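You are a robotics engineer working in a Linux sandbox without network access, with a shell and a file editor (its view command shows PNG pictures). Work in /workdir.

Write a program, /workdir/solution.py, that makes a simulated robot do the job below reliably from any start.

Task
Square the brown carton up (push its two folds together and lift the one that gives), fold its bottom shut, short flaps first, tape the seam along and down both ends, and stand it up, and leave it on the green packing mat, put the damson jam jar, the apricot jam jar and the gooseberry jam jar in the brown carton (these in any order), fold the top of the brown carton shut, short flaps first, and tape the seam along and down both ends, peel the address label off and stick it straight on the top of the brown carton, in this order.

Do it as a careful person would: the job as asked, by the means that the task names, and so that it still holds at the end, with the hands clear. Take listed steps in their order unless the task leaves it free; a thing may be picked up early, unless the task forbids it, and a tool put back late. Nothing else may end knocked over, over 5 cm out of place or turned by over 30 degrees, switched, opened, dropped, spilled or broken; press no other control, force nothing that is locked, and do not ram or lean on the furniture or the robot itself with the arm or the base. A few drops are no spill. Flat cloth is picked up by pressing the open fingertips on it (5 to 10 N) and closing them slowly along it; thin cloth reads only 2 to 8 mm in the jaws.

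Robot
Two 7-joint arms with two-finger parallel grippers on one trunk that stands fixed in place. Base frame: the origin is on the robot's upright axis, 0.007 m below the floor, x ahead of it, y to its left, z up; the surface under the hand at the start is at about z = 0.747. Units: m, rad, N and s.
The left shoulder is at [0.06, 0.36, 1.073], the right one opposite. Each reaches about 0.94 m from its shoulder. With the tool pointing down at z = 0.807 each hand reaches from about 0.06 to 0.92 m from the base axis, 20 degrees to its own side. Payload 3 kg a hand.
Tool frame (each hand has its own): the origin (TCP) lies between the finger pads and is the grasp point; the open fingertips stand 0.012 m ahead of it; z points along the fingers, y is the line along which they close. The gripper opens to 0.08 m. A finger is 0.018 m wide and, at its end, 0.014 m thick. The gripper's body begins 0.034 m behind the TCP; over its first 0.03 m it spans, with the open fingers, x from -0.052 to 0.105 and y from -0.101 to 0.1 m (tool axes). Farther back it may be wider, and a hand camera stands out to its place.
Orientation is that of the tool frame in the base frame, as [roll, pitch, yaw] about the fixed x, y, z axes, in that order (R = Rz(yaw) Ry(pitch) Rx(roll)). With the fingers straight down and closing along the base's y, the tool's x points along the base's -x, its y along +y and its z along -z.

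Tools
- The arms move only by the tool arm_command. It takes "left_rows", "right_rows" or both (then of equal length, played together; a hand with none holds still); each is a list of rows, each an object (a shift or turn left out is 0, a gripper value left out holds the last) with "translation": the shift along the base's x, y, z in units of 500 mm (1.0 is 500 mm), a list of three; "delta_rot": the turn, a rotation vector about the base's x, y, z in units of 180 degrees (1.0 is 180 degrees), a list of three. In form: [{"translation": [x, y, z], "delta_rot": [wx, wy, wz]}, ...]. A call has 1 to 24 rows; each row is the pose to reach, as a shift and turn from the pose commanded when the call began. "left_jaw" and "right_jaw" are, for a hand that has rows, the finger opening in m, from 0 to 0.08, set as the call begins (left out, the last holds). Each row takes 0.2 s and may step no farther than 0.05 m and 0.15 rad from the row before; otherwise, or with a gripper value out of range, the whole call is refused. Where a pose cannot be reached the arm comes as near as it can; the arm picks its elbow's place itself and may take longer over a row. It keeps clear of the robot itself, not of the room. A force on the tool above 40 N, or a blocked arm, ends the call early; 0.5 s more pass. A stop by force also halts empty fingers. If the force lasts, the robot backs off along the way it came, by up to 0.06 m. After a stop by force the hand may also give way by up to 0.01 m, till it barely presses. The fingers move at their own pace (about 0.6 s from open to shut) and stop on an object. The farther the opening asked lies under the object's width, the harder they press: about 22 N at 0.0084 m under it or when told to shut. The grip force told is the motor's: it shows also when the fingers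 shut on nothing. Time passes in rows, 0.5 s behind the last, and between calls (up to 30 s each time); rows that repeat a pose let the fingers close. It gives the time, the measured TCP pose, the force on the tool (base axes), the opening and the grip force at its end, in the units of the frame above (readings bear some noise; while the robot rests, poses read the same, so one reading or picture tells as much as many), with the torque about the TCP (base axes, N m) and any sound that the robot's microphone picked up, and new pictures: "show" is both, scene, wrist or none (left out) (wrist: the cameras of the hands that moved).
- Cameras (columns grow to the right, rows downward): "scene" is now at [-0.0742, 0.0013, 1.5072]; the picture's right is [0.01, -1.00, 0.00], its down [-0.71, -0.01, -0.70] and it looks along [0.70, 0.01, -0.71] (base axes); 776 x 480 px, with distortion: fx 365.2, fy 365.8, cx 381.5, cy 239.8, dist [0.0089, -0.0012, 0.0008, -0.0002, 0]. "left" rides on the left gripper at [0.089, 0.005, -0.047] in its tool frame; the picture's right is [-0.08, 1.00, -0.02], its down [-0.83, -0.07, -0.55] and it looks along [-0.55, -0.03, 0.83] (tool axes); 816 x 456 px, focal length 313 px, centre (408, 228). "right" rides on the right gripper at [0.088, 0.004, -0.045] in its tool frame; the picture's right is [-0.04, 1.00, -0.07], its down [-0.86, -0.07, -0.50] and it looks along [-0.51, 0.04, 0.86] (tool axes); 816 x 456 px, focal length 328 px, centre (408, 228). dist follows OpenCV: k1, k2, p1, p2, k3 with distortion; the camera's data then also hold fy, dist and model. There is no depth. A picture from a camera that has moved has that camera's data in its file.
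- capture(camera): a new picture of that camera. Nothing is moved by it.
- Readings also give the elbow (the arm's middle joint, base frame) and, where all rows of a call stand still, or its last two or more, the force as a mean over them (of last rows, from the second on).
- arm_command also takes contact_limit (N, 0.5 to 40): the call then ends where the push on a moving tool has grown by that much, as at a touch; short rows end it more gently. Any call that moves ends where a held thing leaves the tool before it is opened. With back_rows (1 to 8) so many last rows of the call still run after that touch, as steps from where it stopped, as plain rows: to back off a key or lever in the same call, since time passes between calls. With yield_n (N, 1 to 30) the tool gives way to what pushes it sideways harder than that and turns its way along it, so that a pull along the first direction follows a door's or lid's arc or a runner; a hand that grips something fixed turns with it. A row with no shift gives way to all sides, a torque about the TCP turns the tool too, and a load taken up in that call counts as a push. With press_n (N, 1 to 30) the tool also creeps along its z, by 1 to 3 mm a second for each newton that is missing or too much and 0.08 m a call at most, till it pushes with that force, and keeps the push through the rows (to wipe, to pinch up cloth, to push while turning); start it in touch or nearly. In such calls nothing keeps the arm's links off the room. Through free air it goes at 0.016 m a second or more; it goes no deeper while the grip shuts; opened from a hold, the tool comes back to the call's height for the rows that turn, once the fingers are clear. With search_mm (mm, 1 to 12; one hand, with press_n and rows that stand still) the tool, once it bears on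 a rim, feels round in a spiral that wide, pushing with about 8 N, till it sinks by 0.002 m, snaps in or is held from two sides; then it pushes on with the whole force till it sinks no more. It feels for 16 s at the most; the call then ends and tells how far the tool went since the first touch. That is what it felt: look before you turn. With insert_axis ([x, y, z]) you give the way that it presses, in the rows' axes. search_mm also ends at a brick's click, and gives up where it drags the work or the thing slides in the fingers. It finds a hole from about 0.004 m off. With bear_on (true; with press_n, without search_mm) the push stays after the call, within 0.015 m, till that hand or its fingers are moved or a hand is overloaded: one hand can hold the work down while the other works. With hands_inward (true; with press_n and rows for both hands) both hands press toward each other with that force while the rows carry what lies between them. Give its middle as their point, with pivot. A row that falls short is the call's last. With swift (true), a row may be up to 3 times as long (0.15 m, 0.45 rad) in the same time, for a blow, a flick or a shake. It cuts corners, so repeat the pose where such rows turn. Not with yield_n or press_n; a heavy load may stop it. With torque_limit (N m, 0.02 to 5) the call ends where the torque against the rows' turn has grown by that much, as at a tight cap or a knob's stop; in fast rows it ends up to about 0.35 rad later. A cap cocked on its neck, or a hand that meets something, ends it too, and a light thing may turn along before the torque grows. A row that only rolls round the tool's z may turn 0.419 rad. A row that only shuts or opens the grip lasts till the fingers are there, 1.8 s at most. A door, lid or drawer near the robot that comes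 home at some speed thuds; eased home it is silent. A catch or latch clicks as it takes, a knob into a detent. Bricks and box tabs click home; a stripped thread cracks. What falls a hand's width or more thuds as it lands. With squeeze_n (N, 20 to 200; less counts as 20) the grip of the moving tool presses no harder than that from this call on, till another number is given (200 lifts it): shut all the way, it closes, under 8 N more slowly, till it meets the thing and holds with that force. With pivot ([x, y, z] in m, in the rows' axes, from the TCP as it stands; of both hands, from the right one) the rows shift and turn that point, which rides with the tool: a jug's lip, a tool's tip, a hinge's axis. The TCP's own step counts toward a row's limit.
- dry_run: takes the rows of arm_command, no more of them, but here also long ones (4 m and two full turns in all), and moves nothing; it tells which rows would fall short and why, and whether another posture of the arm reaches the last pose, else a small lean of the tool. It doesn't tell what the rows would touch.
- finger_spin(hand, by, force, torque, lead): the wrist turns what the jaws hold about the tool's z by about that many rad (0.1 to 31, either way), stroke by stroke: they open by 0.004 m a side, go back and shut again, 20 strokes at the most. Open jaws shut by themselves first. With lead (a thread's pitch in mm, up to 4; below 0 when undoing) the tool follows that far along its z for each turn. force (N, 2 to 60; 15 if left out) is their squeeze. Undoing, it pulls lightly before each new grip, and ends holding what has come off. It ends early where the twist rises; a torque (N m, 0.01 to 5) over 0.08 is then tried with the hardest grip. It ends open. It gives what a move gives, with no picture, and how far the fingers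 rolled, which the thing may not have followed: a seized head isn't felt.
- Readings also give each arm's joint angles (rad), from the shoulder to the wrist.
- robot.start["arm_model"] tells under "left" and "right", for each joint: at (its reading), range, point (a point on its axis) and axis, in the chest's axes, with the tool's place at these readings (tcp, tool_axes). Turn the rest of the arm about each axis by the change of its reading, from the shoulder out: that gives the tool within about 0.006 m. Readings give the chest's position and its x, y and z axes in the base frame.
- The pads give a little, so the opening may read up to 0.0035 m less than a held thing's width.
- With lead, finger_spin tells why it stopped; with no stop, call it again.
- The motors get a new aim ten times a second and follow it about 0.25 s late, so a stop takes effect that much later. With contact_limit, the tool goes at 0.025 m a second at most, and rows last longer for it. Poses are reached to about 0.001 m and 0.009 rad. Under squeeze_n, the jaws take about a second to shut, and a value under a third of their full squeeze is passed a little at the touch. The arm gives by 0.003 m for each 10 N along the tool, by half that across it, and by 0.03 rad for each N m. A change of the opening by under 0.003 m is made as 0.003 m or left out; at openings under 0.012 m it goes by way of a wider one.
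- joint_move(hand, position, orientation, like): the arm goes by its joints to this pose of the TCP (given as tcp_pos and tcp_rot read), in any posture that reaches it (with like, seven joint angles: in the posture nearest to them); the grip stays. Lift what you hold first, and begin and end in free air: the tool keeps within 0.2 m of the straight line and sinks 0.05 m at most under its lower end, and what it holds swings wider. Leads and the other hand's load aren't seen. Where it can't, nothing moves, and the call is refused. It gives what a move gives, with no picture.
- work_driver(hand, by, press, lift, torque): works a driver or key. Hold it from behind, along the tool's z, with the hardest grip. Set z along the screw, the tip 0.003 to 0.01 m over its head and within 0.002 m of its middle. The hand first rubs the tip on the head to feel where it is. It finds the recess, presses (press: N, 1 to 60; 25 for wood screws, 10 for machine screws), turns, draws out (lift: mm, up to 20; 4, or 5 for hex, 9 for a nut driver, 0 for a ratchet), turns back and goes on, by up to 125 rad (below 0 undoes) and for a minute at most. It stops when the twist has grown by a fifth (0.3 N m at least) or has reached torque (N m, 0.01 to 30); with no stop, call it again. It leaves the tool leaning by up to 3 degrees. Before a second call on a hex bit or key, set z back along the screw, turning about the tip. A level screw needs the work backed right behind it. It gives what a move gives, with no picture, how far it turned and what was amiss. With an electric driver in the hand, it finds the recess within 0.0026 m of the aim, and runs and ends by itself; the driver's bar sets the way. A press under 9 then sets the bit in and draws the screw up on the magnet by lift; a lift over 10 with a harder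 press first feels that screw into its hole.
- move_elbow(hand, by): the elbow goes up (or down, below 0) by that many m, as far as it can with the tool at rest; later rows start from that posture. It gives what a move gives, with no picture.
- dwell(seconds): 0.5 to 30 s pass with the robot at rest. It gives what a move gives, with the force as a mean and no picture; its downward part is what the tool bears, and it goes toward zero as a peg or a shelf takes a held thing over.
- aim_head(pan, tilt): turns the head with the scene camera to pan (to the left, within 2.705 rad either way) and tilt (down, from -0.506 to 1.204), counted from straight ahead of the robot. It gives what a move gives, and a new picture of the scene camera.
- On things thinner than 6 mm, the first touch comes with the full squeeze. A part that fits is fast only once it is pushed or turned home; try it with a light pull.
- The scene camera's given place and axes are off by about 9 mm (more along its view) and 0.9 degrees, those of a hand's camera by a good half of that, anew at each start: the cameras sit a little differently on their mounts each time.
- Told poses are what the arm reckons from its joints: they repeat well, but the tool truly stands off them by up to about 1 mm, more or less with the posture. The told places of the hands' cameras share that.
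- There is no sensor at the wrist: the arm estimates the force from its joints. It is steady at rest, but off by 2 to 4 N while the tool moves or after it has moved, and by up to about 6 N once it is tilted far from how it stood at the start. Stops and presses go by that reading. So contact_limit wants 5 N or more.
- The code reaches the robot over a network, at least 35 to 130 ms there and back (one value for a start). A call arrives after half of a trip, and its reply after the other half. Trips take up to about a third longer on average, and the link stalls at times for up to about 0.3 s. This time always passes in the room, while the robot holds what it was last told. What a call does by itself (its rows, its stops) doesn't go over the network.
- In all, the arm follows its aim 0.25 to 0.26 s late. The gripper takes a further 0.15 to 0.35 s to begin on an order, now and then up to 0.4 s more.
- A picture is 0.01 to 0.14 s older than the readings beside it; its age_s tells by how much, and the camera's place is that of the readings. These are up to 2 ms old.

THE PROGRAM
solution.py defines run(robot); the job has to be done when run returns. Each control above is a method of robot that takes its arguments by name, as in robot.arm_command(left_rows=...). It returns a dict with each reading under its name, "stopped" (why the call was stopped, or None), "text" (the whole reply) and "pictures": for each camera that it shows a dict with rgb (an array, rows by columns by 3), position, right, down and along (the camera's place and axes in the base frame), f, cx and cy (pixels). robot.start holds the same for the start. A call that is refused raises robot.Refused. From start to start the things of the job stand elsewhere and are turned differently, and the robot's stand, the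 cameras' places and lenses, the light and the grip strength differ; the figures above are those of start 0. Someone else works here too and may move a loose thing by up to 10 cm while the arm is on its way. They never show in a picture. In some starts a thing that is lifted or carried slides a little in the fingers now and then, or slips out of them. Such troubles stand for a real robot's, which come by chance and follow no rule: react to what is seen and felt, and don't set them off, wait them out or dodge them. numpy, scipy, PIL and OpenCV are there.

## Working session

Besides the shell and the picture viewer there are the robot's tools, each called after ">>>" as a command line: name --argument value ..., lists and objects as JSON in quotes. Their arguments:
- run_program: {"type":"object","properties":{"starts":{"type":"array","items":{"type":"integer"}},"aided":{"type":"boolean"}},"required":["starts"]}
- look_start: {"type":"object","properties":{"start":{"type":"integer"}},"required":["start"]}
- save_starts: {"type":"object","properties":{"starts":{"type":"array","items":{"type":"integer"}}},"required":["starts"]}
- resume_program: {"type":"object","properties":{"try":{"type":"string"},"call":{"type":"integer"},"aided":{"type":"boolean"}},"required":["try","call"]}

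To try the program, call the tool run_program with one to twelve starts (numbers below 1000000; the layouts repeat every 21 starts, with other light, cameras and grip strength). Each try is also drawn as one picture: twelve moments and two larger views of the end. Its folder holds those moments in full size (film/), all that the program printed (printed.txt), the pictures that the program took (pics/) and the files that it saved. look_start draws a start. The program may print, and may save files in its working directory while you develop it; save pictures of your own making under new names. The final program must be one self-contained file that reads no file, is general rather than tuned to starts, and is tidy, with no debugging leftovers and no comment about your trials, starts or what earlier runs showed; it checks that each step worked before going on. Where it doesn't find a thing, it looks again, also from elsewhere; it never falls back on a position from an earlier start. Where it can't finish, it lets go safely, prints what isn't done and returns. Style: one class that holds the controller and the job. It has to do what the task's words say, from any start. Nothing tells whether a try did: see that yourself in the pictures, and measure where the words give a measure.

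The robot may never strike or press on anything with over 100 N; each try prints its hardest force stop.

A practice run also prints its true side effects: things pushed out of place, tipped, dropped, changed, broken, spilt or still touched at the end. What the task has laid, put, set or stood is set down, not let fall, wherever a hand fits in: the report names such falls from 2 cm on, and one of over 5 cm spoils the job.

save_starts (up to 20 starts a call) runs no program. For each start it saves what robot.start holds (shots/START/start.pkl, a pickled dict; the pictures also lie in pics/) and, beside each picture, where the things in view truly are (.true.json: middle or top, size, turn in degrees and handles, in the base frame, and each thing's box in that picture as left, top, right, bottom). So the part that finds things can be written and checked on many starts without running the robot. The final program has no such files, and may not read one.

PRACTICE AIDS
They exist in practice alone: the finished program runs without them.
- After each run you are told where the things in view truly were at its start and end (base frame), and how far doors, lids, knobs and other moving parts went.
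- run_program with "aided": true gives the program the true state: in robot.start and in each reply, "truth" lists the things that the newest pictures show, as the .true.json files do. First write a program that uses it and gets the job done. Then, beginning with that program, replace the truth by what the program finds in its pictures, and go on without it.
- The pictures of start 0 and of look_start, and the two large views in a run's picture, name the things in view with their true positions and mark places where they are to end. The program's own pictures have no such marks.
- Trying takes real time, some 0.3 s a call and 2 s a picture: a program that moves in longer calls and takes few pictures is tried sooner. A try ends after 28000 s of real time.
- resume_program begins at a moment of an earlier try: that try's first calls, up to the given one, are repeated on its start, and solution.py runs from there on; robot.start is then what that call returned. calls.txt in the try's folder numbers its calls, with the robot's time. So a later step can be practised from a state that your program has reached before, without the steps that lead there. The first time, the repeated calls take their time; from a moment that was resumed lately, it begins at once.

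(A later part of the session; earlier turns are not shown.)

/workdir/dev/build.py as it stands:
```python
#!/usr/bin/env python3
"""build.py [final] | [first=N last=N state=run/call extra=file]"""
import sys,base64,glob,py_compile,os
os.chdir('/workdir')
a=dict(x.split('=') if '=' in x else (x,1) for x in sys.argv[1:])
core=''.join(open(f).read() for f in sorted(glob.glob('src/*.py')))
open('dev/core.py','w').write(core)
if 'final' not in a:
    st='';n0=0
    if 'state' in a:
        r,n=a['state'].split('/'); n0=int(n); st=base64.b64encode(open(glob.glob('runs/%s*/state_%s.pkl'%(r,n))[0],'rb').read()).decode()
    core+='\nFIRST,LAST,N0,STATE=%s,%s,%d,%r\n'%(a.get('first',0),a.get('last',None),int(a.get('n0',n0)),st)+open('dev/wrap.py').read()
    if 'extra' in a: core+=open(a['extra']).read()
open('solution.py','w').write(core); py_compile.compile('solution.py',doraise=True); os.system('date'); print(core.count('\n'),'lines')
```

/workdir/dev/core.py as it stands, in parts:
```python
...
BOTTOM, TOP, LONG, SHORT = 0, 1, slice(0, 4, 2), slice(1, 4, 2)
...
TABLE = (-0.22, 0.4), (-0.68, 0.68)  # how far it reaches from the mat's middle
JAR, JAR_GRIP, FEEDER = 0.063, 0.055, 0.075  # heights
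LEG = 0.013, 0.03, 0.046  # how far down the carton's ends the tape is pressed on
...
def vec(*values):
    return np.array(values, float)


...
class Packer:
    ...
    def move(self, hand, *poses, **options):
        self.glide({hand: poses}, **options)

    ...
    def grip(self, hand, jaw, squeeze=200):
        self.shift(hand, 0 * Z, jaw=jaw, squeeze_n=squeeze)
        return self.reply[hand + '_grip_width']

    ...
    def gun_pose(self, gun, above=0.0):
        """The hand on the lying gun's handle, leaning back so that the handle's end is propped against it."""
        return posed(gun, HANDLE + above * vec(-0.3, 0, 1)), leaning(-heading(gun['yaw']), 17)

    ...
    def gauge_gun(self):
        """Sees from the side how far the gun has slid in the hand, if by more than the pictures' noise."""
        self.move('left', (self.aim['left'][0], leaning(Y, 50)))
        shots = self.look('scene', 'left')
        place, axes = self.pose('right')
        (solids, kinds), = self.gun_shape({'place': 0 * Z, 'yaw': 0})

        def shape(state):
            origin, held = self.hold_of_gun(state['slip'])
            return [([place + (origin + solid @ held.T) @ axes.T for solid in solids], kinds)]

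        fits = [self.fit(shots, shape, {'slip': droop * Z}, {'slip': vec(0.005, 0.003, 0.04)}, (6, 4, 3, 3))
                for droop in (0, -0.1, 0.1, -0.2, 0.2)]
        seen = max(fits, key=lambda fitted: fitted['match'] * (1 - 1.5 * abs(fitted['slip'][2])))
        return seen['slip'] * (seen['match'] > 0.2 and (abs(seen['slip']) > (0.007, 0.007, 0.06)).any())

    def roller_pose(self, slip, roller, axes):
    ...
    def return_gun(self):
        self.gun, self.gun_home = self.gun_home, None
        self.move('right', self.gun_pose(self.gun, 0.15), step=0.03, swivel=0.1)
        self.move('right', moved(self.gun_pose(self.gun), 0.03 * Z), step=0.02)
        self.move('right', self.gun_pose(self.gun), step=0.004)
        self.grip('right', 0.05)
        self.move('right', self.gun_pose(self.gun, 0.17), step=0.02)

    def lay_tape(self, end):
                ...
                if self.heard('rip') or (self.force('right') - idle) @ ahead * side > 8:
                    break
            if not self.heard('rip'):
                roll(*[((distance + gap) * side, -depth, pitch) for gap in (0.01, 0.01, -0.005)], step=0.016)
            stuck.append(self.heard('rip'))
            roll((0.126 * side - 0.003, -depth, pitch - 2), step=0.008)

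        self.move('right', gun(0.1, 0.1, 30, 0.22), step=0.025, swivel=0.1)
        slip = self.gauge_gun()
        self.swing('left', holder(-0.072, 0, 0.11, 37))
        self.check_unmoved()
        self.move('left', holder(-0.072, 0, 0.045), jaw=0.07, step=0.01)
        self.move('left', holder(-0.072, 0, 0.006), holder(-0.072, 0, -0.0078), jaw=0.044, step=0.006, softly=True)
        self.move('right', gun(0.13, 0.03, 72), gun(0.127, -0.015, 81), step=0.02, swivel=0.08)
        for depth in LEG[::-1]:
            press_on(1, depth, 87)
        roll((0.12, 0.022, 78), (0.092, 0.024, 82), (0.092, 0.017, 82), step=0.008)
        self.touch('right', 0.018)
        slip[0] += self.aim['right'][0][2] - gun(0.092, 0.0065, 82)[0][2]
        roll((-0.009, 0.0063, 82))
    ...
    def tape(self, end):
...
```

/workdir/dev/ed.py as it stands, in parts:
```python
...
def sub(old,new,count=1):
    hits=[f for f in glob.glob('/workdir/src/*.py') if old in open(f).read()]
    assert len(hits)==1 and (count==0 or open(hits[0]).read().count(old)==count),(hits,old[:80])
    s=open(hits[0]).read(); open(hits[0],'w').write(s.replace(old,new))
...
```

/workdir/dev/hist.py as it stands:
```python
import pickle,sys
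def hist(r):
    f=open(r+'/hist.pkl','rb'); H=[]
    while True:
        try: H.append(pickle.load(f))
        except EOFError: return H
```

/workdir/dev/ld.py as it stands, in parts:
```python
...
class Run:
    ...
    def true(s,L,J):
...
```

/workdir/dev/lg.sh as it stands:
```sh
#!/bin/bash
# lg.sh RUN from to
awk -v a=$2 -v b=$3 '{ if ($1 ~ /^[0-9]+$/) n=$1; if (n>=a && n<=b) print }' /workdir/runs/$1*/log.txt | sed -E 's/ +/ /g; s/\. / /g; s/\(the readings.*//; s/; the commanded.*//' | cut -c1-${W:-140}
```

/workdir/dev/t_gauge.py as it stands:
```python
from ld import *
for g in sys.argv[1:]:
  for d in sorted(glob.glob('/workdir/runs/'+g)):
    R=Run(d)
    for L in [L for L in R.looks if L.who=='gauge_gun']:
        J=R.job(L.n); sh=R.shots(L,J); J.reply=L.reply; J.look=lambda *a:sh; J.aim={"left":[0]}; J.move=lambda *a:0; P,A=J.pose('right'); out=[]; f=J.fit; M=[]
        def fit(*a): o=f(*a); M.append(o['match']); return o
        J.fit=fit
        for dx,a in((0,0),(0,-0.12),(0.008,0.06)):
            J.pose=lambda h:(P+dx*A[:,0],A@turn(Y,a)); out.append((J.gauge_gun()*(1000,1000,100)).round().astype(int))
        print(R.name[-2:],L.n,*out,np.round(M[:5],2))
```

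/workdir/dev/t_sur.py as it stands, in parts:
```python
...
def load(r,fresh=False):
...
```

```bash
cd /workdir/dev; W=110 ./lg.sh 070 0 2000 | grep -E "grip<" | head -20; python - <<'E'
import glob,json
for f in sorted(glob.glob('/workdir/shots/*/pics/*scene.true.json'))[:25]:
    T=json.load(open(f)); T=T if isinstance(T,list) else T.get('things',T)
    print(f.split('/')[3],[t.get('size') for t in T if 'jar' in t['name']][:2])
E
grep -E "grip<grasp" -B1 ../runs/071_start136/log.txt | grep -A1 lift_jar | sed -E 's/ +/ /g' | cut -c1-100; python - <<'E'
from hist import hist
for o in hist('/workdir/runs/071_start136'):
    if o['n'] in (24,25,35,36): print(o['n'],o['right_tcp_pos'],o['right_wrist_force'],o['right_gripper_force'],o['text'][-330:] if o['n']==25 else '')
E
```

```text
375 t578 grip<custom:204 R[ 0.681 -0.666 0.804] F[0 1 2] w0.0430 
376 t578 grip<custom:204 R[ 0.681 -0.666 0.804] F[0 0 2] w0.0660 
378 t581 grip<custom:204 R[ 0.681 -0.666 0.801] F[0 0 2] w0.0430 
379 t582 grip<custom:204 R[ 0.681 -0.666 0.801] F[0 0 2] w0.0660 
381 t584 grip<custom:204 R[ 0.681 -0.667 0.799] F[0 0 2] w0.0430 
382 t586 grip<custom:204 R[ 0.681 -0.667 0.799] F[0 1 1] w0.0660 
384 t588 grip<custom:204 R[ 0.681 -0.666 0.796] F[0 1 1] w0.0430 
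385 t589 grip<custom:204 R[ 0.681 -0.666 0.796] F[0 0 1] w0.0660 
387 t592 grip<custom:204 R[ 0.681 -0.666 0.796] F[0 1 4] w0.0432 
388 t593 grip<custom:204 R[ 0.681 -0.666 0.796] F[0 0 0] w0.0663 
390 t596 grip<custom:204 R[ 0.682 -0.666 0.796] F[0 2 8] w0.0430 
391 t597 grip<custom:204 R[ 0.682 -0.666 0.796] F[0 0 1] w0.0660 
393 t599 grip<custom:204 R[ 0.682 -0.667 0.795] F[-1 0 10] w0.0437 
394 t601 grip<custom:204 R[ 0.682 -0.667 0.796] F[0 0 0] w0.0663 
396 t604 grip<custom:204 R[ 0.681 -0.666 0.785] F[0 2 1] w0.0505 
397 t605 grip<custom:204 R[ 0.681 -0.666 0.785] F[0 2 1] w0.0655 
405 t614 grip<custom:204 R[ 0.671 -0.588 0.804] F[0 1 2] w0.0430 
406 t615 grip<custom:204 R[ 0.672 -0.588 0.804] F[0 0 2] w0.0660 
408 t617 grip<custom:204 R[ 0.671 -0.588 0.8 ] F[0 2 2] w0.0430 
409 t618 grip<custom:204 R[ 0.671 -0.588 0.8 ] F[0 1 2] w0.0660 
0 [[0.049, 0.049, 0.064], [0.049, 0.049, 0.064]]
1 [[0.048, 0.048, 0.061], [0.048, 0.048, 0.061]]
10 [[0.049, 0.049, 0.066], [0.049, 0.049, 0.066]]
11 [[0.049, 0.049, 0.063], [0.049, 0.049, 0.063]]
12 [[0.048, 0.048, 0.064], [0.048, 0.048, 0.064]]
13 [[0.052, 0.052, 0.065], [0.052, 0.052, 0.065]]
14 [[0.048, 0.048, 0.063], [0.048, 0.048, 0.063]]
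15 [[0.049, 0.049, 0.061], [0.049, 0.049, 0.061]]
16 [[0.05, 0.05, 0.062], [0.05, 0.05, 0.062]]
17 [[0.048, 0.048, 0.061], [0.048, 0.048, 0.061]]
18 [[0.052, 0.052, 0.062], [0.052, 0.052, 0.062]]
19 [[0.049, 0.049, 0.061], [0.049, 0.049, 0.061]]
2 [[0.051, 0.051, 0.064], [0.051, 0.051, 0.064]]
20 [[0.05, 0.05, 0.061], [0.05, 0.05, 0.061]]
21 [[0.049, 0.049, 0.064], [0.049, 0.049, 0.064]]
22 [[0.048, 0.048, 0.061], [0.048, 0.048, 0.061]]
23 [[0.051, 0.051, 0.064], [0.051, 0.051, 0.064]]
24 [[0.049, 0.049, 0.061], [0.049, 0.049, 0.061]]
25 [[0.051, 0.051, 0.066], [0.051, 0.051, 0.066]]
3 [[0.049, 0.049, 0.061], [0.049, 0.049, 0.061]]
4 [[0.051, 0.051, 0.066], [0.051, 0.051, 0.066]]
5 [[0.05, 0.05, 0.065], [0.05, 0.05, 0.065]]
6 [[0.05, 0.05, 0.062], [0.05, 0.05, 0.062]]
7 [[0.052, 0.052, 0.062], [0.052, 0.052, 0.062]]
8 [[0.051, 0.051, 0.063], [0.051, 0.051, 0.063]]
24 t35 lift_jar<park_jar:816 R[ 0.556 -0.307 0.794] F[1 0 1] w0.0620 
25 t37 grip<grasp:204 R[ 0.556 -0.307 0.797] F[0 1 1] w0.0407 ! stopped in row 1 (right hand): the f
--
35 t50 lift_jar<park_jar:816 R[ 0.555 -0.307 0.795] F[0 0 1] w0.0616 
36 t52 grip<grasp:204 R[ 0.555 -0.307 0.797] F[ 2 -1 1] w0.0405 
--
48 t71 lift_jar<park_jar:816 R[ 0.58 -0.387 0.795] F[0 0 0] w0.0625 
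49 t73 grip<grasp:204 R[ 0.58 -0.387 0.796] F[0 0 3] w0.0409 
--
61 t93 lift_jar<park_jar:816 R[ 0.785 -0.447 0.795] F[-2 2 0] w0.0618 
62 t94 grip<grasp:204 R[ 0.785 -0.447 0.797] F[-3 2 4] w0.0407 
--
350 t563 lift_jar<load_jar:816 R[ 0.513 -0.776 0.796] F[ 1 0 -2] w0.0616 
351 t565 grip<grasp:204 R[ 0.513 -0.776 0.796] F[ 0 1 -2] w0.0409 
--
376 t604 lift_jar<load_jar:816 R[ 0.591 -0.785 0.796] F[3 3 1] w0.0620 
377 t605 grip<grasp:204 R[ 0.591 -0.785 0.796] F[3 3 1] w0.0409 
--
402 t645 lift_jar<load_jar:816 R[ 0.671 -0.793 0.797] F[ 0 -1 1] w0.0620 
403 t647 grip<grasp:204 R[ 0.672 -0.792 0.797] F[ 0 -1 1] w0.0407 
24 [0.5556, -0.3073, 0.7941] [1.2, 0.1, 0.9] 0.1 
25 [0.5557, -0.3071, 0.797] [0.3, 0.8, 1.1] 42.0  position: [-0.0001, 0.0001, 1.0731]
chest axes: [[1.0, 0.0, 0.0], [0.0, 1.0, 0.0], [0.0, 0.0, 1.0]]
head pan, tilt: [-0.131, 0.766]
stops so far: 1, the hardest at 40 N
stopped in row 1 (right hand): the force on the tool passed its limit at 40 N (the readings are from after the stop); the commanded pose is now the measured one
35 [0.555, -0.3071, 0.7955] [0.5, 0.0, 0.6] 0.2 
36 [0.5552, -0.3068, 0.7969] [1.8, -1.3, 1.2] 42.3 
```

```bash
cd /workdir/dev; cat ed.py | head -30; cat > _e.py <<'E'
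from ed import *
sub("JAR, JAR_GRIP, FEEDER = 0.063, 0.055, 0.075","JAR, JAR_GRIP, FEEDER = 0.063, 0.057, 0.075")
sub("""        fits = [self.fit(shots, shape, {'slip': droop * Z}, {'slip': vec(0.005, 0.003, 0.04)}, (6, 4, 3, 3))
                for droop in (0, -0.1, 0.1, -0.2, 0.2)]
        seen = max(fits, key=lambda fitted: fitted['match'] * (1 - 1.5 * abs(fitted['slip'][2])))
        return seen['slip'] * (seen['match'] > 0.2 and (abs(seen['slip']) > (0.007, 0.007, 0.06)).any())
""","""        # With its handle's end propped against the hand, the gun droops as it sinks in the fingers.
        guesses = [{'slip': droop * vec(0, -0.09, 1)} for droop in (0, 0.1, 0.2)]
        seen = max((self.fit(shots, shape, guess, {'slip': vec(0.005, 0.003, 0.04)}, (6, 4, 3, 3)) for guess in guesses),
                   key=lambda fitted: fitted['match'])
        return seen['slip'] * (seen['match'] > 0.2 and (abs(seen['slip']) > (0.007, 0.007, 0.06)).any())
""")
sub("""        slip = self.gauge_gun()
""","""        slip = self.gauge_gun()
        if slip[2] > 0.15:
            raise InterruptedError('the gun has slid too far')
""")
sub("""        self.move('right', self.gun_pose(self.gun), step=0.004)
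        self.grip('right', 0.05)""","""        self.move('right', self.gun_pose(self.gun), step=0.004, contact_limit=14)
        self.grip('right', 0.05)""")
E
python _e.py; diff -r src_071 ../src; OMP_NUM_THREADS=1 python t_gauge.py '071_start11*' '071_start12*'
```

```text
import glob
def sub(old,new,count=1):
    hits=[f for f in glob.glob('/workdir/src/*.py') if old in open(f).read()]
    assert len(hits)==1 and (count==0 or open(hits[0]).read().count(old)==count),(hits,old[:80])
    s=open(hits[0]).read(); open(hits[0],'w').write(s.replace(old,new))
def fn(name,new):
    """replace the whole method `name` (with its decorator) by text"""
    import re
    for f in glob.glob('/workdir/src/*.py'):
        s=open(f).read(); m=re.search(r'(    @staticmethod\n)?    def %s\(.*?(?=\n    def |\n    @|\n    # ---|\n\ndef |\Z)'%name,s,re.S)
        if m: open(f,'w').write(s[:m.start()]+(new.strip('\n')+'\n' if new.strip() else '')+s[m.end()+(0 if new.strip() else 1):]); return
    raise KeyError(name)
diff -r src_071/a_head.py ../src/a_head.py
36c36
< JAR, JAR_GRIP, FEEDER = 0.063, 0.055, 0.075  # heights
---
> JAR, JAR_GRIP, FEEDER = 0.063, 0.057, 0.075  # heights
diff -r src_071/d_job.py ../src/d_job.py
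458,460c458,461
<         fits = [self.fit(shots, shape, {'slip': droop * Z}, {'slip': vec(0.005, 0.003, 0.04)}, (6, 4, 3, 3))
<                 for droop in (0, -0.1, 0.1, -0.2, 0.2)]
<         seen = max(fits, key=lambda fitted: fitted['match'] * (1 - 1.5 * abs(fitted['slip'][2])))
---
>         # With its handle's end propped against the hand, the gun droops as it sinks in the fingers.
>         guesses = [{'slip': droop * vec(0, -0.09, 1)} for droop in (0, 0.1, 0.2)]
>         seen = max((self.fit(shots, shape, guess, {'slip': vec(0.005, 0.003, 0.04)}, (6, 4, 3, 3)) for guess in guesses),
>                    key=lambda fitted: fitted['match'])
472c473
<         self.move('right', self.gun_pose(self.gun), step=0.004)
---
>         self.move('right', self.gun_pose(self.gun), step=0.004, contact_limit=14)
510a512,513
>         if slip[2] > 0.15:
>             raise InterruptedError('the gun has slid too far')
11 200 [0 0 0] [ 0 -3  7] [ 8  2 -5] [0.51 0.46 0.32 0.49 0.48]
11 463 [0 0 0] [0 0 0] [ 9  2 -5] [0.5  0.34 0.29 0.47 0.46]
13 219 [0 0 0] [0 0 0] [0 0 0] [0.45 0.32 0.3  0.39 0.38]
13 467 [0 0 0] [0 0 0] [ 8  1 -5] [0.52 0.4  0.29 0.51 0.43]
14 234 [0 0 0] [ 0 -5  7] [ 8  3 -3] [0.52 0.44 0.25 0.41 0.44]
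14 520 [  1 -20  22] [ -1 -23  28] [  7 -17  17] [0.31 0.35 0.53 0.31 0.33]
14 615 [0 0 0] [0 0 0] [ 8  3 -3] [0.55 0.48 0.32 0.5  0.49]
16 219 [0 0 0] [ 2 -4  7] [ 9  3 -5] [0.49 0.32 0.27 0.42 0.44]
20 216 [0 0 0] [ 1 -4  7] [ 8  1 -4] [0.5  0.48 0.3  0.48 0.47]
20 479 [0 0 0] [ 1 -6  8] [ 8  1 -4] [0.53 0.45 0.32 0.48 0.49]
21 206 [0 0 0] [ 1 -5  7] [ 8  2 -4] [0.38 0.24 0.22 0.38 0.39]
21 466 [0 0 0] [0 0 0] [ 8  2 -5] [0.42 0.2  0.25 0.39 0.39]
23 237 [0 0 0] [0 0 0] [ 7  3 -3] [0.43 0.25 0.23 0.42 0.37]
23 499 [0 0 0] [0 0 0] [0 0 0] [0.5  0.29 0.28 0.45 0.47]
25 192 [0 0 0] [0 0 0] [ 8  2 -5] [0.47 0.27 0.23 0.42 0.39]
25 448 [0 0 0] [ 1 -6  6] [ 9  2 -5] [0.49 0.3  0.27 0.44 0.44]
```

```bash
cd /workdir/dev; cat > x_g.py <<'E'
def custom(d):
    d.gun_home=d.gun
    def once(): del d.take_gun
    d.take_gun=once
    d.tape(TOP)
E
./build.py state=071_start114/484 n0=514 extra=dev/x_g.py
```

```text
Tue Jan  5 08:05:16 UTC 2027
1512 lines
```

>>> resume_program --try "071_start114" --call 514

```text
start 114: the program ran to its end; ended at 984 s after 99 calls; force stops 0; side effects: none; picture: runs/073_start114/film.png
truly, at the start (base frame, m): brown carton middle [0.683, -0.007, 0.74], turned -84.0 degrees; green packing mat top [0.713, -0.11, 0.738], turned -94.0 degrees; damson jam jar middle [0.548, -0.326, 0.77], turned -116.0 degrees; brown carton inside top [0.641, -0.012, 0.812], turned -84.0 degrees; apricot jam jar middle [0.641, -0.34, 0.77], turned -97.0 degrees; gooseberry jam jar middle [0.726, -0.354, 0.77], turned 58.0 degrees; address label middle [0.719, 0.229, 0.814], turned -131.0 degrees; label feeder middle [0.748, 0.203, 0.776], turned -131.0 degrees; brown carton left bottom flap middle [0.6, 0.014, 0.747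], turned to 0.0 degrees (shut 90.0, open 0.0); brown carton left wall middle [0.68, 0.023, 0.747], turned to 2.0 degrees (shut 90.0, open 0.0); brown carton front bottom flap middle [0.6, -0.016, 0.74], turned to 0.0 degrees (shut 90.0, open 0.0); brown carton right bottom flap middle [0.621, -0.185, 0.743], turned to -0.0 degrees (shut 90.0, open 0.0); brown carton back bottom flap middle [0.614, -0.155, 0.749], turned to 0.0 degrees (shut 90.0, open 0.0); brown carton left top flap middle [0.759, 0.031, 0.747], turned to 0.0 degrees (shut 90.0, open 0.0); brown carton front top flap middle [0.766, 0.002, 0.74], turned to 0.0 degrees (shut 90.0, open 0.0); red tape gun middle [0.715, -0.502, 0.767], turned 58.0 degrees
truly, at the end (base frame, m): brown carton middle [0.685, -0.028, 0.788], turned -3.0 degrees; address label middle [0.719, 0.229, 0.814], turned -131.0 degrees; brown carton front top flap middle [0.683, -0.063, 0.836], turned to 90.3 degrees (shut 90.0, open 0.0); brown carton back top flap middle [0.679, -0.136, 0.836], turned to 90.3 degrees (shut 90.0, open 0.0); label feeder middle [0.748, 0.203, 0.776], turned -131.0 degrees; brown carton back wall middle [0.677, -0.171, 0.788], turned to 89.8 degrees (shut 90.0, open 0.0); brown carton left top flap middle [0.615, -0.096, 0.833], turned to 89.9 degrees (shut 90.0, open 0.0); red tape gun middle [0.714, -0.502, 0.767], turned 58.0 degrees; brown carton right top flap middle [0.747, -0.103, 0.833], turned to 89.9 degrees (shut 90.0, open 0.0); brown carton left wall middle [0.579, -0.094, 0.788], turned to 90.2 degrees (shut 90.0, open 0.0); brown carton right wall middle [0.783, -0.105, 0.788], turned to 90.2 degrees (shut 90.0, open 0.0)
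truly, parts that move: brown carton left bottom flap turns from 90 (shut) to 0 (open) degrees: 0 at the start, 0 to 0 on the way, 0 at the end; brown carton left wall turns from 90 (shut) to 0 (open) degrees: 2 at the start, 2 to 90.2 on the way, 90.2 at the end; brown carton front bottom flap turns from 90 (shut) to 0 (open) degrees: 0 at the start, 0 to 0 on the way, 0 at the end; brown carton right bottom flap turns from 90 (shut) to 0 (open) degrees: -0 at the start, -0 to -0 on the way, -0 at the end; brown carton back bottom flap turns from 90 (shut) to 0 (open) degrees: 0 at the start, 0 to 90.1 on the way, 90 at the end; brown carton left top flap turns from 90 (shut) to 0 (open) degrees: 0 at the start, 0 to 90 on the way, 89.9 at the end; brown carton front top flap turns from 90 (shut) to 0 (open) degrees: 0 at the start, 0 to 90.3 on the way, 90.3 at the end; brown carton right top flap turns from 90 (shut) to 0 (open) degrees: 86.5 at the start, 86.5 to 89.9 on the way, 89.9 at the end
```

```bash
cd /workdir/dev; W=150 ./lg.sh 073 514 700 | grep -v -E "wait|press_on|touch<"
```

```text
515 t829 lay_tape<lay_tape:1155 R[ 0.638 -0.332 1.052] F[ 0 -1 -2] w0.0218 
516 t829 lay_tape<lay_tape:1155 R[ 0.633 -0.319 1.057] F[ 0 -1 -2] w0.0218 
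517 t831 gauge_gun<gauge_gun:1094 L[0.664 0.146 1.099] F[2 0 1] w0.0800 
 slip [ 0.001 -0.021 0.221]
520 !! SNAG the gun has slid too far
521 t835 act<tape:1491 L[0.663 0.246 1.239] F[2 0 0] w0.0800 
522 t837 act<tape:1491 R[ 0.633 -0.417 1.199] F[ 1 0 -1] w0.0218 
523 t842 return_gun<act:1116 R[ 0.687 -0.579 0.92 ] F[ 0 0 -3] w0.0218 
524 t844 return_gun<act:1117 R[ 0.711 -0.54 0.799] F[-2 -2 -1] w0.0222 
525 t846 return_gun<act:1118 R[ 0.712 -0.541 0.79 ] F[ 0 -2 0] w0.0218 
525 !! SNAG stopped in row 6 (right hand): the force on the tool changed by as much as was asked
526 t846 grip<let_go:204 L[0.663 0.246 1.238] F[2 0 0] w0.0800 
527 t848 let_go<tape:280 L[0.663 0.261 1.252] F[2 1 0] w0.0800 
528 t849 grip<let_go:204 R[ 0.711 -0.541 0.79 ] F[ 0 -1 1] w0.0359 
529 t852 let_go<tape:280 R[ 0.708 -0.545 1.018] F[ 0 -2 0] w0.0359 
530 t854 swing<stand_by:260 L[0.661 0.139 1.079] F[1 0 0] w0.0800 
531 t855 swing<stand_by:260 R[ 0.661 -0.339 1.079] F[ 0 -1 2] w0.0359 
532 t857 inspect<inspect:699 L[0.661 0.139 1.079] F[1 0 1] w0.0800 R[ 0.661 -0.34 1.079] F[ 0 -2 1] w0.0800 
536 == inspect upright [ 0.681 -0.1 0.789] yaw -3.0 ang 90.1 [88 90 88 90 46 90 46 90.] match 0.91
537 t860 swing<hover:260 R[ 0.686 -0.582 0.928] F[-1 1 1] w0.0800 
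538 t861 hover<home_in:1077 R[ 0.695 -0.566 0.868] F[-2 -2 2] w0.0800 
 homed tape gun [ 0.723 -0.469 0.739] 58.4 0.63 []
542 t866 take_gun<act:1081 R[ 0.705 -0.551 0.798] F[-1 -1 2] w0.0500 
543 t867 take_gun<act:1082 R[ 0.709 -0.543 0.768] F[ 0 -3 3] w0.0500 
544 t869 grip<grasp:204 R[ 0.709 -0.543 0.768] F[ 0 -3 3] w0.0220 
545 t871 take_gun<act:1084 R[ 0.71 -0.543 0.788] F[-1 -1 -4] w0.0220 
546 t873 take_gun<act:1085 R[ 0.686 -0.582 0.917] F[ 0 -1 -6] w0.0220 
547 t878 lay_tape<lay_tape:1155 R[ 0.633 -0.319 1.057] F[ 0 -2 -2] w0.0220 
548 t880 gauge_gun<gauge_gun:1094 L[0.66 0.139 1.079] F[2 0 1] w0.0800 
 slip [0 0 0.]
552 t886 swing<lay_tape:260 L[ 0.608 -0.096 0.965] F[3 1 1] w0.0800 
555 t890 lay_tape<lay_tape:1161 L[ 0.607 -0.095 0.898] F[3 1 2] w0.0700 
556 t894 lay_tape<lay_tape:1162 L[ 0.607 -0.097 0.853] F[ 2 -1 13] w0.0434 
557 t898 lay_tape<lay_tape:1163 R[ 0.813 -0.107 1.004] F[ 1 -1 -1] w0.0220 
575 t915 roll<lay_tape:1140 R[ 0.781 -0.105 1.036] F[ 0 -1 -1] w0.0220 
582 t925 roll<lay_tape:1140 R[ 0.689 -0.101 1.031] F[4 0 8] w0.0220 ~ heard: rip, rip, rip 
583 t926 roll<lay_tape:1140 R[ 0.68 -0.101 1.031] F[ 4 -1 10] w0.0220 ~ heard: rip 
584 t930 lay_tape<lay_tape:1171 L[ 0.724 -0.028 0.883] F[1 0 0] w0.0800 
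585 t932 lay_tape<lay_tape:1173 L[ 0.724 -0.041 0.853] F[-4 2 15] w0.0800 
586 t938 roll<lay_tape:1140 R[ 0.589 -0.096 1.03 ] F[ 4 -1 7] w0.0220 ~ heard: rip, rip, rip, rip 
587 t940 roll<lay_tape:1140 R[ 0.561 -0.094 1.029] F[ 5 -1 8] w0.0220 ~ heard: rip 
588 t945 roll<lay_tape:1140 R[ 0.413 -0.086 0.974] F[ 2 -2 -3] w0.0220 
600 t963 roll<lay_tape:1140 R[ 0.433 -0.287 1.038] F[ 0 -1 -2] w0.0221 ~ heard: snap 
601 t965 lay_tape<lay_tape:1179 L[0.686 0.021 0.985] F[2 0 1] w0.0800 
 cover ends True
602 t970 return_gun<act:1116 R[ 0.686 -0.581 0.917] F[-1 -2 -3] w0.0220 
603 t972 return_gun<act:1117 R[ 0.71 -0.542 0.798] F[ 0 -2 -2] w0.0220 
604 t975 return_gun<act:1118 R[ 0.709 -0.543 0.769] F[ 0 -1 0] w0.0220 
605 t976 grip<return_gun:204 R[ 0.709 -0.543 0.768] F[ 0 -1 2] w0.0500 
606 t978 return_gun<act:1120 R[ 0.682 -0.586 0.939] F[-1 0 -1] w0.0500 
607 t980 swing<stand_by:260 L[0.66 0.14 1.079] F[ 0 1 -1] w0.0800 
608 t981 swing<stand_by:260 R[ 0.66 -0.34 1.079] F[ 0 -3 2] w0.0500 
609 t982 inspect<inspect:699 L[0.661 0.14 1.079] F[0 1 1] w0.0800 R[ 0.661 -0.34 1.08 ] F[ 0 -2 0] w0.0800 
613 == inspect upright [ 0.681 -0.1 0.789] yaw -3.0 ang 90.1 [88 90 88 90 90 90 90 90.] match 0.87
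 cover 1.0
613 #### END t983 cpu 5
```

```bash
cd /workdir/dev; ./build.py
```

```text
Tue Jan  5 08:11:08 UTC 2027
1507 lines
```

>>> run_program --starts '[126,128,129,130,131,132,134,135,137,138,139,140]'

```text
start 126: the program ran to its end; ended at 945 s after 563 calls; force stops 0; side effects: none; picture: runs/074_start126/film.png
truly, at the start (base frame, m): brown carton middle [0.743, -0.018, 0.749], turned -99.0 degrees; green packing mat top [0.713, -0.044, 0.747], turned -95.0 degrees; damson jam jar middle [0.518, -0.104, 0.779], turned 65.0 degrees; brown carton inside top [0.701, -0.011, 0.82], turned -99.0 degrees; apricot jam jar middle [0.553, -0.331, 0.779], turned 151.0 degrees; gooseberry jam jar middle [0.771, -0.297, 0.779], turned -94.0 degrees; address label middle [0.778, 0.288, 0.822], turned -85.0 degrees; brown carton right bottom flap middle [0.636, -0.173, 0.751], turned to -0.0 degrees (shut 90.0, open 0.0); brown carton left bottom flap middle [0.669, 0.025, 0.755], turned to 0.0 degrees (shut 90.0, open 0.0); brown carton back bottom flap middle [0.637, -0.142, 0.757], turned to 0.0 degrees (shut 90.0, open 0.0); brown carton front bottom flap middle [0.66, -0.004, 0.749], turned to 0.0 degrees (shut 90.0, open 0.0); brown carton right wall middle [0.715, -0.186, 0.751], turned to 2.0 degrees (shut 90.0, open 0.0); brown carton left wall middle [0.748, 0.012, 0.755], turned to 2.0 degrees (shut 90.0, open 0.0); brown carton back wall middle [0.72, -0.156, 0.757], turned to 178.0 degrees (shut 90.0, open 0.0); label feeder middle [0.818, 0.292, 0.784], turned -85.0 degrees; brown carton left top flap middle [0.827, -0.002, 0.755], turned to 0.0 degrees (shut 90.0, open 0.0)
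truly, at the end (base frame, m): brown carton middle [0.675, 0.009, 0.797], turned -1.0 degrees; address label middle [0.637, -0.028, 0.847], turned -92.0 degrees; brown carton front top flap middle [0.674, -0.027, 0.845], turned to 90.2 degrees (shut 90.0, open 0.0); brown carton back top flap middle [0.674, -0.099, 0.845], turned to 90.2 degrees (shut 90.0, open 0.0); brown carton back wall middle [0.673, -0.135, 0.797], turned to 90.8 degrees (shut 90.0, open 0.0); brown carton left top flap middle [0.608, -0.061, 0.841], turned to 89.9 degrees (shut 90.0, open 0.0); brown carton right top flap middle [0.74, -0.065, 0.841], turned to 89.9 degrees (shut 90.0, open 0.0); label feeder middle [0.818, 0.292, 0.784], turned -85.0 degrees; brown carton left wall middle [0.572, -0.061, 0.797], turned to 89.2 degrees (shut 90.0, open 0.0); brown carton right wall middle [0.776, -0.066, 0.797], turned to 89.2 degrees (shut 90.0, open 0.0); red tape gun middle [0.83, -0.442, 0.776], turned -12.0 degrees
truly, parts that move: brown carton right bottom flap turns from 90 (shut) to 0 (open) degrees: -0 at the start, -0 to 151.9 on the way, 89.7 at the end; brown carton left bottom flap turns from 90 (shut) to 0 (open) degrees: 0 at the start, 0 to 150 on the way, 89.7 at the end; brown carton back bottom flap turns from 90 (shut) to 0 (open) degrees: 0 at the start, -0.3 to 90.4 on the way, 90.1 at the end; brown carton front bottom flap turns from 90 (shut) to 0 (open) degrees: 0 at the start, 0 to 90.4 on the way, 90.1 at the end; brown carton right wall turns from 90 (shut) to 0 (open) degrees: 2 at the start, 2 to 135 on the way, 89.2 at the end; brown carton left wall turns from 90 (shut) to 0 (open) degrees: 2 at the start, 2 to 135 on the way, 89.2 at the end; brown carton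 back wall turns from 90 (shut) to 0 (open) degrees: 178 at the start, 45 to 178 on the way, 90.8 at the end; brown carton left top flap turns from 90 (shut) to 0 (open) degrees: 0 at the start, -106.4 to 90 on the way, 89.9 at the end
The carton is packed, taped and labelled.

start 128: the program ran to its end; ended at 962 s after 595 calls; force stops 0; side effects: none; picture: runs/074_start128/film.png
truly, at the start (base frame, m): brown carton middle [0.718, -0.063, 0.746], turned -87.0 degrees; green packing mat top [0.755, -0.143, 0.745], turned -95.0 degrees; damson jam jar middle [0.612, -0.372, 0.777], turned 48.0 degrees; brown carton inside top [0.676, -0.065, 0.818], turned -87.0 degrees; apricot jam jar middle [0.726, -0.4, 0.777], turned -106.0 degrees; gooseberry jam jar middle [0.841, -0.422, 0.777], turned 93.0 degrees; address label middle [0.702, 0.202, 0.82], turned -94.0 degrees; brown carton left bottom flap middle [0.637, -0.036, 0.753], turned to 0.0 degrees (shut 90.0, open 0.0); brown carton front bottom flap middle [0.634, -0.067, 0.746], turned to 0.0 degrees (shut 90.0, open 0.0); label feeder middle [0.741, 0.199, 0.782], turned -94.0 degrees; brown carton left wall middle [0.716, -0.033, 0.753], turned to 2.0 degrees (shut 90.0, open 0.0); brown carton back bottom flap middle [0.64, -0.206, 0.755], turned to 0.0 degrees (shut 90.0, open 0.0); brown carton left top flap middle [0.796, -0.029, 0.753], turned to 0.0 degrees (shut 90.0, open 0.0); brown carton front top flap middle [0.802, -0.059, 0.746], turned to 0.0 degrees (shut 90.0, open 0.0); brown carton back wall middle [0.724, -0.203, 0.755], turned to 178.0 degrees (shut 90.0, open 0.0)
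truly, at the end (base frame, m): brown carton middle [0.732, -0.032, 0.794], turned -5.0 degrees; address label middle [0.689, -0.067, 0.845], turned -95.0 degrees; label feeder middle [0.741, 0.199, 0.782], turned -94.0 degrees; brown carton front top flap middle [0.729, -0.067, 0.843], turned to 90.2 degrees (shut 90.0, open 0.0); brown carton back top flap middle [0.722, -0.139, 0.843], turned to 90.2 degrees (shut 90.0, open 0.0); brown carton back wall middle [0.719, -0.175, 0.794], turned to 89.7 degrees (shut 90.0, open 0.0); brown carton left top flap middle [0.66, -0.098, 0.839], turned to 89.9 degrees (shut 90.0, open 0.0); brown carton right top flap middle [0.791, -0.109, 0.839], turned to 89.9 degrees (shut 90.0, open 0.0); brown carton left wall middle [0.624, -0.094, 0.794], turned to 90.3 degrees (shut 90.0, open 0.0); red tape gun middle [0.753, -0.55, 0.774], turned -5.0 degrees; brown carton right wall middle [0.827, -0.112, 0.794], turned to 90.3 degrees (shut 90.0, open 0.0)
truly, parts that move: brown carton left bottom flap turns from 90 (shut) to 0 (open) degrees: 0 at the start, 0 to 152.8 on the way, 89.8 at the end; brown carton front bottom flap turns from 90 (shut) to 0 (open) degrees: 0 at the start, 0 to 90.5 on the way, 90 at the end; brown carton left wall turns from 90 (shut) to 0 (open) degrees: 2 at the start, 2 to 135 on the way, 90.3 at the end; brown carton back bottom flap turns from 90 (shut) to 0 (open) degrees: 0 at the start, -0.1 to 90.5 on the way, 90.1 at the end; brown carton left top flap turns from 90 (shut) to 0 (open) degrees: 0 at the start, -104.1 to 90.1 on the way, 89.9 at the end; brown carton front top flap turns from 90 (shut) to 0 (open) degrees: 0 at the start, -102.8 to 90.3 on the way, 90.2 at the end; brown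 carton back wall turns from 90 (shut) to 0 (open) degrees: 178 at the start, 45 to 178 on the way, 89.7 at the end; brown carton right bottom flap turns from 90 (shut) to 0 (open) degrees: -0 at the start, -0 to 150 on the way, 89.8 at the end
The carton is packed, taped and labelled.

start 129: the program ran to its end; ended at 982 s after 557 calls; force stops 0; side effects: none; picture: runs/074_start129/film.png
truly, at the start (base frame, m): brown carton middle [0.7, 0.054, 0.751], turned -83.0 degrees; green packing mat top [0.711, -0.038, 0.75], turned -93.0 degrees; damson jam jar middle [0.569, -0.276, 0.78], turned -53.0 degrees; brown carton inside top [0.658, 0.049, 0.823], turned -83.0 degrees; apricot jam jar middle [0.543, -0.133, 0.78], turned 35.0 degrees; gooseberry jam jar middle [0.703, -0.263, 0.78], turned 76.0 degrees; address label middle [0.667, 0.258, 0.825], turned -91.0 degrees; brown carton right bottom flap middle [0.643, -0.125, 0.754], turned to -0.0 degrees (shut 90.0, open 0.0); brown carton back bottom flap middle [0.635, -0.095, 0.76], turned to 0.0 degrees (shut 90.0, open 0.0); label feeder middle [0.707, 0.257, 0.787], turned -91.0 degrees; brown carton left bottom flap middle [0.617, 0.074, 0.758], turned to 0.0 degrees (shut 90.0, open 0.0); brown carton front bottom flap middle [0.617, 0.043, 0.751], turned to 0.0 degrees (shut 90.0, open 0.0); brown carton left wall middle [0.696, 0.084, 0.758], turned to 2.0 degrees (shut 90.0, open 0.0); brown carton back wall middle [0.718, -0.084, 0.76], turned to 178.0 degrees (shut 90.0, open 0.0); red tape gun middle [0.736, -0.446, 0.779], turned 49.0 degrees; brown carton left top flap middle [0.776, 0.094, 0.758], turned to 0.0 degrees (shut 90.0, open 0.0)
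truly, at the end (base frame, m): brown carton middle [0.675, 0.009, 0.8], turned 0.0 degrees; address label middle [0.638, -0.028, 0.85], turned -90.0 degrees; brown carton back top flap middle [0.675, -0.099, 0.848], turned to 90.2 degrees (shut 90.0, open 0.0); brown carton front top flap middle [0.675, -0.027, 0.848], turned to 90.2 degrees (shut 90.0, open 0.0); label feeder middle [0.707, 0.257, 0.787], turned -91.0 degrees; brown carton back wall middle [0.675, -0.135, 0.8], turned to 90.0 degrees (shut 90.0, open 0.0); brown carton left top flap middle [0.609, -0.063, 0.844], turned to 89.9 degrees (shut 90.0, open 0.0); red tape gun middle [0.738, -0.445, 0.779], turned 50.0 degrees; brown carton right top flap middle [0.741, -0.063, 0.844], turned to 89.9 degrees (shut 90.0, open 0.0); brown carton left wall middle [0.573, -0.062, 0.8], turned to 90.0 degrees (shut 90.0, open 0.0); brown carton right wall middle [0.777, -0.063, 0.8], turned to 90.0 degrees (shut 90.0, open 0.0)
truly, parts that move: brown carton right bottom flap turns from 90 (shut) to 0 (open) degrees: -0 at the start, -0 to 152.5 on the way, 89.8 at the end; brown carton back bottom flap turns from 90 (shut) to 0 (open) degrees: 0 at the start, -0.1 to 90.5 on the way, 90 at the end; brown carton left bottom flap turns from 90 (shut) to 0 (open) degrees: 0 at the start, 0 to 151.2 on the way, 89.8 at the end; brown carton front bottom flap turns from 90 (shut) to 0 (open) degrees: 0 at the start, 0 to 90.5 on the way, 90 at the end; brown carton left wall turns from 90 (shut) to 0 (open) degrees: 2 at the start, 2 to 135 on the way, 90 at the end; brown carton back wall turns from 90 (shut) to 0 (open) degrees: 178 at the start, 45 to 178 on the way, 90 at the end; brown carton left top flap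 turns from 90 (shut) to 0 (open) degrees: 0 at the start, -103.5 to 90.1 on the way, 89.9 at the end; brown carton back top flap turns from 90 (shut) to 0 (open) degrees: 0 at the start, -103.9 to 90.3 on the way, 90.2 at the end
The carton is packed, taped and labelled.

start 130: the program ran to its end; ended at 999 s after 577 calls; force stops 0; side effects: none; picture: runs/074_start130/film.png
truly, at the start (base frame, m): brown carton middle [0.727, 0.041, 0.745], turned -90.0 degrees; green packing mat top [0.737, -0.029, 0.743], turned -90.0 degrees; damson jam jar middle [0.593, -0.264, 0.776], turned 98.0 degrees; brown carton inside top [0.685, 0.04, 0.817], turned -90.0 degrees; apricot jam jar middle [0.867, -0.238, 0.776], turned 166.0 degrees; gooseberry jam jar middle [0.765, -0.251, 0.776], turned -152.0 degrees; address label middle [0.668, 0.265, 0.818], turned -90.0 degrees; brown carton left bottom flap middle [0.647, 0.071, 0.751], turned to 0.0 degrees (shut 90.0, open 0.0); label feeder middle [0.708, 0.266, 0.781], turned -90.0 degrees; brown carton front bottom flap middle [0.643, 0.04, 0.745], turned to 0.0 degrees (shut 90.0, open 0.0); brown carton left wall middle [0.727, 0.071, 0.751], turned to 2.0 degrees (shut 90.0, open 0.0); brown carton left top flap middle [0.807, 0.071, 0.751], turned to 0.0 degrees (shut 90.0, open 0.0); brown carton back bottom flap middle [0.643, -0.1, 0.754], turned to 0.0 degrees (shut 90.0, open 0.0); brown carton front top flap middle [0.811, 0.041, 0.745], turned to 0.0 degrees (shut 90.0, open 0.0); brown carton right bottom flap middle [0.647, -0.13, 0.747], turned to -0.0 degrees (shut 90.0, open 0.0); brown carton back wall middle [0.727, -0.099, 0.754], turned to 178.0 degrees (shut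 90.0, open 0.0)
truly, at the end (base frame, m): brown carton middle [0.708, -0.007, 0.793], turned -5.0 degrees; green packing mat top [0.737, -0.029, 0.743], turned -90.0 degrees; address label middle [0.67, -0.041, 0.843], turned -95.0 degrees; brown carton front top flap middle [0.705, -0.043, 0.841], turned to 90.2 degrees (shut 90.0, open 0.0); brown carton back top flap middle [0.703, -0.115, 0.841], turned to 90.2 degrees (shut 90.0, open 0.0); label feeder middle [0.708, 0.266, 0.781], turned -90.0 degrees; brown carton back wall middle [0.7, -0.151, 0.793], turned to 91.6 degrees (shut 90.0, open 0.0); brown carton left top flap middle [0.638, -0.073, 0.838], turned to 89.9 degrees (shut 90.0, open 0.0); red tape gun middle [0.787, -0.381, 0.772], turned -49.0 degrees; brown carton right top flap middle [0.77, -0.085, 0.838], turned to 89.9 degrees (shut 90.0, open 0.0); brown carton left wall middle [0.603, -0.071, 0.793], turned to 88.4 degrees (shut 90.0, open 0.0); brown carton right wall middle [0.806, -0.088, 0.793], turned to 88.4 degrees (shut 90.0, open 0.0)
truly, parts that move: brown carton left bottom flap turns from 90 (shut) to 0 (open) degrees: 0 at the start, 0 to 153.1 on the way, 89.7 at the end; brown carton front bottom flap turns from 90 (shut) to 0 (open) degrees: 0 at the start, 0 to 90.4 on the way, 90 at the end; brown carton left wall turns from 90 (shut) to 0 (open) degrees: 2 at the start, 2 to 135 on the way, 88.4 at the end; brown carton left top flap turns from 90 (shut) to 0 (open) degrees: 0 at the start, -105.7 to 90 on the way, 89.9 at the end; brown carton back bottom flap turns from 90 (shut) to 0 (open) degrees: 0 at the start, -0.3 to 90.4 on the way, 90 at the end; brown carton front top flap turns from 90 (shut) to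 0 (open) degrees: 0 at the start, -104.2 to 90.3 on the way, 90.2 at the end; brown carton right bottom flap turns from 90 (shut) to 0 (open) degrees: -0 at the start, -0 to 148.3 on the way, 89.7 at the end; brown carton back wall turns from 90 (shut) to 0 (open) degrees: 178 at the start, 45 to 178 on the way, 91.6 at the end
The carton is packed, taped and labelled.

start 131: the program ran to its end; ended at 985 s after 579 calls; force stops 0; side effects: none; picture: runs/074_start131/film.png
truly, at the start (base frame, m): brown carton middle [0.703, 0.12, 0.738], turned -73.0 degrees; green packing mat top [0.723, 0.076, 0.736], turned -90.0 degrees; damson jam jar middle [0.545, -0.049, 0.769], turned 165.0 degrees; brown carton inside top [0.663, 0.108, 0.81], turned -73.0 degrees; apricot jam jar middle [0.559, -0.144, 0.769], turned -129.0 degrees; gooseberry jam jar middle [0.832, -0.143, 0.769], turned 106.0 degrees; address label middle [0.706, 0.353, 0.811], turned -94.0 degrees; red tape gun middle [0.74, -0.27, 0.765], turned 26.0 degrees; brown carton back bottom flap middle [0.663, -0.038, 0.747], turned to 0.0 degrees (shut 90.0, open 0.0); brown carton left bottom flap middle [0.618, 0.126, 0.744], turned to 0.0 degrees (shut 90.0, open 0.0); brown carton back wall middle [0.743, -0.014, 0.747], turned to 178.0 degrees (shut 90.0, open 0.0); label feeder middle [0.746, 0.35, 0.774], turned -94.0 degrees; brown carton front bottom flap middle [0.623, 0.096, 0.738], turned to 0.0 degrees (shut 90.0, open 0.0); brown carton left wall middle [0.695, 0.149, 0.744], turned to 2.0 degrees (shut 90.0, open 0.0); brown carton back top flap middle [0.824, 0.01, 0.747], turned to 0.0 degrees (shut 90.0, open 0.0); brown carton left top flap middle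 [0.771, 0.172, 0.744], turned to 0.0 degrees (shut 90.0, open 0.0)
truly, at the end (base frame, m): brown carton middle [0.693, 0.054, 0.786], turned -5.0 degrees; green packing mat top [0.723, 0.076, 0.736], turned -90.0 degrees; address label middle [0.655, 0.021, 0.836], turned -95.0 degrees; brown carton back top flap middle [0.686, -0.054, 0.834], turned to 90.2 degrees (shut 90.0, open 0.0); brown carton front top flap middle [0.69, 0.018, 0.834], turned to 90.2 degrees (shut 90.0, open 0.0); red tape gun middle [0.74, -0.271, 0.765], turned 26.0 degrees; brown carton back wall middle [0.683, -0.09, 0.786], turned to 90.9 degrees (shut 90.0, open 0.0); label feeder middle [0.746, 0.35, 0.774], turned -94.0 degrees; brown carton left top flap middle [0.622, -0.012, 0.831], turned to 89.9 degrees (shut 90.0, open 0.0); brown carton right top flap middle [0.754, -0.024, 0.831], turned to 89.9 degrees (shut 90.0, open 0.0); brown carton left wall middle [0.587, -0.01, 0.786], turned to 89.1 degrees (shut 90.0, open 0.0); brown carton right wall middle [0.79, -0.026, 0.786], turned to 89.1 degrees (shut 90.0, open 0.0)
truly, parts that move: brown carton back bottom flap turns from 90 (shut) to 0 (open) degrees: 0 at the start, -0.5 to 90.5 on the way, 90 at the end; brown carton left bottom flap turns from 90 (shut) to 0 (open) degrees: 0 at the start, 0 to 147.4 on the way, 89.7 at the end; brown carton back wall turns from 90 (shut) to 0 (open) degrees: 178 at the start, 45 to 178 on the way, 90.9 at the end; brown carton front bottom flap turns from 90 (shut) to 0 (open) degrees: 0 at the start, -0.2 to 90.5 on the way, 90 at the end; brown carton left wall turns from 90 (shut) to 0 (open) degrees: 2 at the start, 2 to 135 on the way, 89.1 at the end; brown carton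 back top flap turns from 90 (shut) to 0 (open) degrees: 0 at the start, -105 to 90.3 on the way, 90.2 at the end; brown carton left top flap turns from 90 (shut) to 0 (open) degrees: 0 at the start, -106.6 to 90.1 on the way, 89.9 at the end; brown carton right bottom flap turns from 90 (shut) to 0 (open) degrees: -0 at the start, -0 to 155.4 on the way, 89.7 at the end
The carton is packed, taped and labelled.

start 132: the program ran to its end; ended at 996 s after 589 calls; force stops 0; side effects: none; picture: runs/074_start132/film.png
truly, at the start (base frame, m): brown carton middle [0.746, -0.003, 0.743], turned -95.0 degrees; green packing mat top [0.725, -0.038, 0.741], turned -91.0 degrees; damson jam jar middle [0.557, -0.114, 0.772], turned 89.0 degrees; brown carton inside top [0.704, 0.001, 0.814], turned -95.0 degrees; apricot jam jar middle [0.664, -0.269, 0.772], turned -26.0 degrees; gooseberry jam jar middle [0.908, -0.211, 0.772], turned -105.0 degrees; address label middle [0.698, 0.215, 0.816], turned -95.0 degrees; label feeder middle [0.737, 0.211, 0.778], turned -95.0 degrees; brown carton left bottom flap middle [0.669, 0.034, 0.749], turned to 0.0 degrees (shut 90.0, open 0.0); brown carton back bottom flap middle [0.651, -0.135, 0.752], turned to 0.0 degrees (shut 90.0, open 0.0); brown carton back wall middle [0.734, -0.142, 0.752], turned to 178.0 degrees (shut 90.0, open 0.0); brown carton front bottom flap middle [0.662, 0.004, 0.743], turned to 0.0 degrees (shut 90.0, open 0.0); brown carton left wall middle [0.748, 0.027, 0.749], turned to 2.0 degrees (shut 90.0, open 0.0); brown carton back top flap middle [0.818, -0.149, 0.752], turned to 0.0 degrees (shut 90.0, open 0.0); red tape gun middle [0.815, -0.411, 0.77],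 turned 39.0 degrees; brown carton left top flap middle [0.828, 0.02, 0.749], turned to 0.0 degrees (shut 90.0, open 0.0)
truly, at the end (base frame, m): brown carton middle [0.695, 0.001, 0.791], turned -4.0 degrees; address label middle [0.655, -0.033, 0.841], turned -94.0 degrees; label feeder middle [0.737, 0.211, 0.778], turned -95.0 degrees; brown carton front top flap middle [0.693, -0.034, 0.839], turned to 90.2 degrees (shut 90.0, open 0.0); brown carton back top flap middle [0.689, -0.107, 0.839], turned to 90.2 degrees (shut 90.0, open 0.0); brown carton back wall middle [0.687, -0.142, 0.791], turned to 90.8 degrees (shut 90.0, open 0.0); brown carton left top flap middle [0.625, -0.066, 0.835], turned to 89.9 degrees (shut 90.0, open 0.0); brown carton right top flap middle [0.757, -0.075, 0.835], turned to 89.9 degrees (shut 90.0, open 0.0); red tape gun middle [0.815, -0.412, 0.77], turned 39.0 degrees; brown carton left wall middle [0.589, -0.064, 0.791], turned to 89.2 degrees (shut 90.0, open 0.0); brown carton right wall middle [0.793, -0.077, 0.791], turned to 89.2 degrees (shut 90.0, open 0.0)
truly, parts that move: brown carton left bottom flap turns from 90 (shut) to 0 (open) degrees: 0 at the start, 0 to 154.4 on the way, 89.7 at the end; brown carton back bottom flap turns from 90 (shut) to 0 (open) degrees: 0 at the start, -0.3 to 90.5 on the way, 90 at the end; brown carton back wall turns from 90 (shut) to 0 (open) degrees: 178 at the start, 45 to 178 on the way, 90.8 at the end; brown carton front bottom flap turns from 90 (shut) to 0 (open) degrees: 0 at the start, 0 to 90.5 on the way, 90 at the end; brown carton left wall turns from 90 (shut) to 0 (open) degrees: 2 at the start, 2 to 135 on the way, 89.2 at the end; brown carton back top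 flap turns from 90 (shut) to 0 (open) degrees: 0 at the start, -102.9 to 90.3 on the way, 90.2 at the end; brown carton left top flap turns from 90 (shut) to 0 (open) degrees: 0 at the start, -105.8 to 90 on the way, 89.9 at the end; brown carton front top flap turns from 90 (shut) to 0 (open) degrees: 0 at the start, -102.8 to 90.3 on the way, 90.2 at the end
The carton is packed, taped and labelled.

start 134: the program ran to its end; ended at 1003 s after 593 calls; force stops 0; side effects: none; picture: runs/074_start134/film.png
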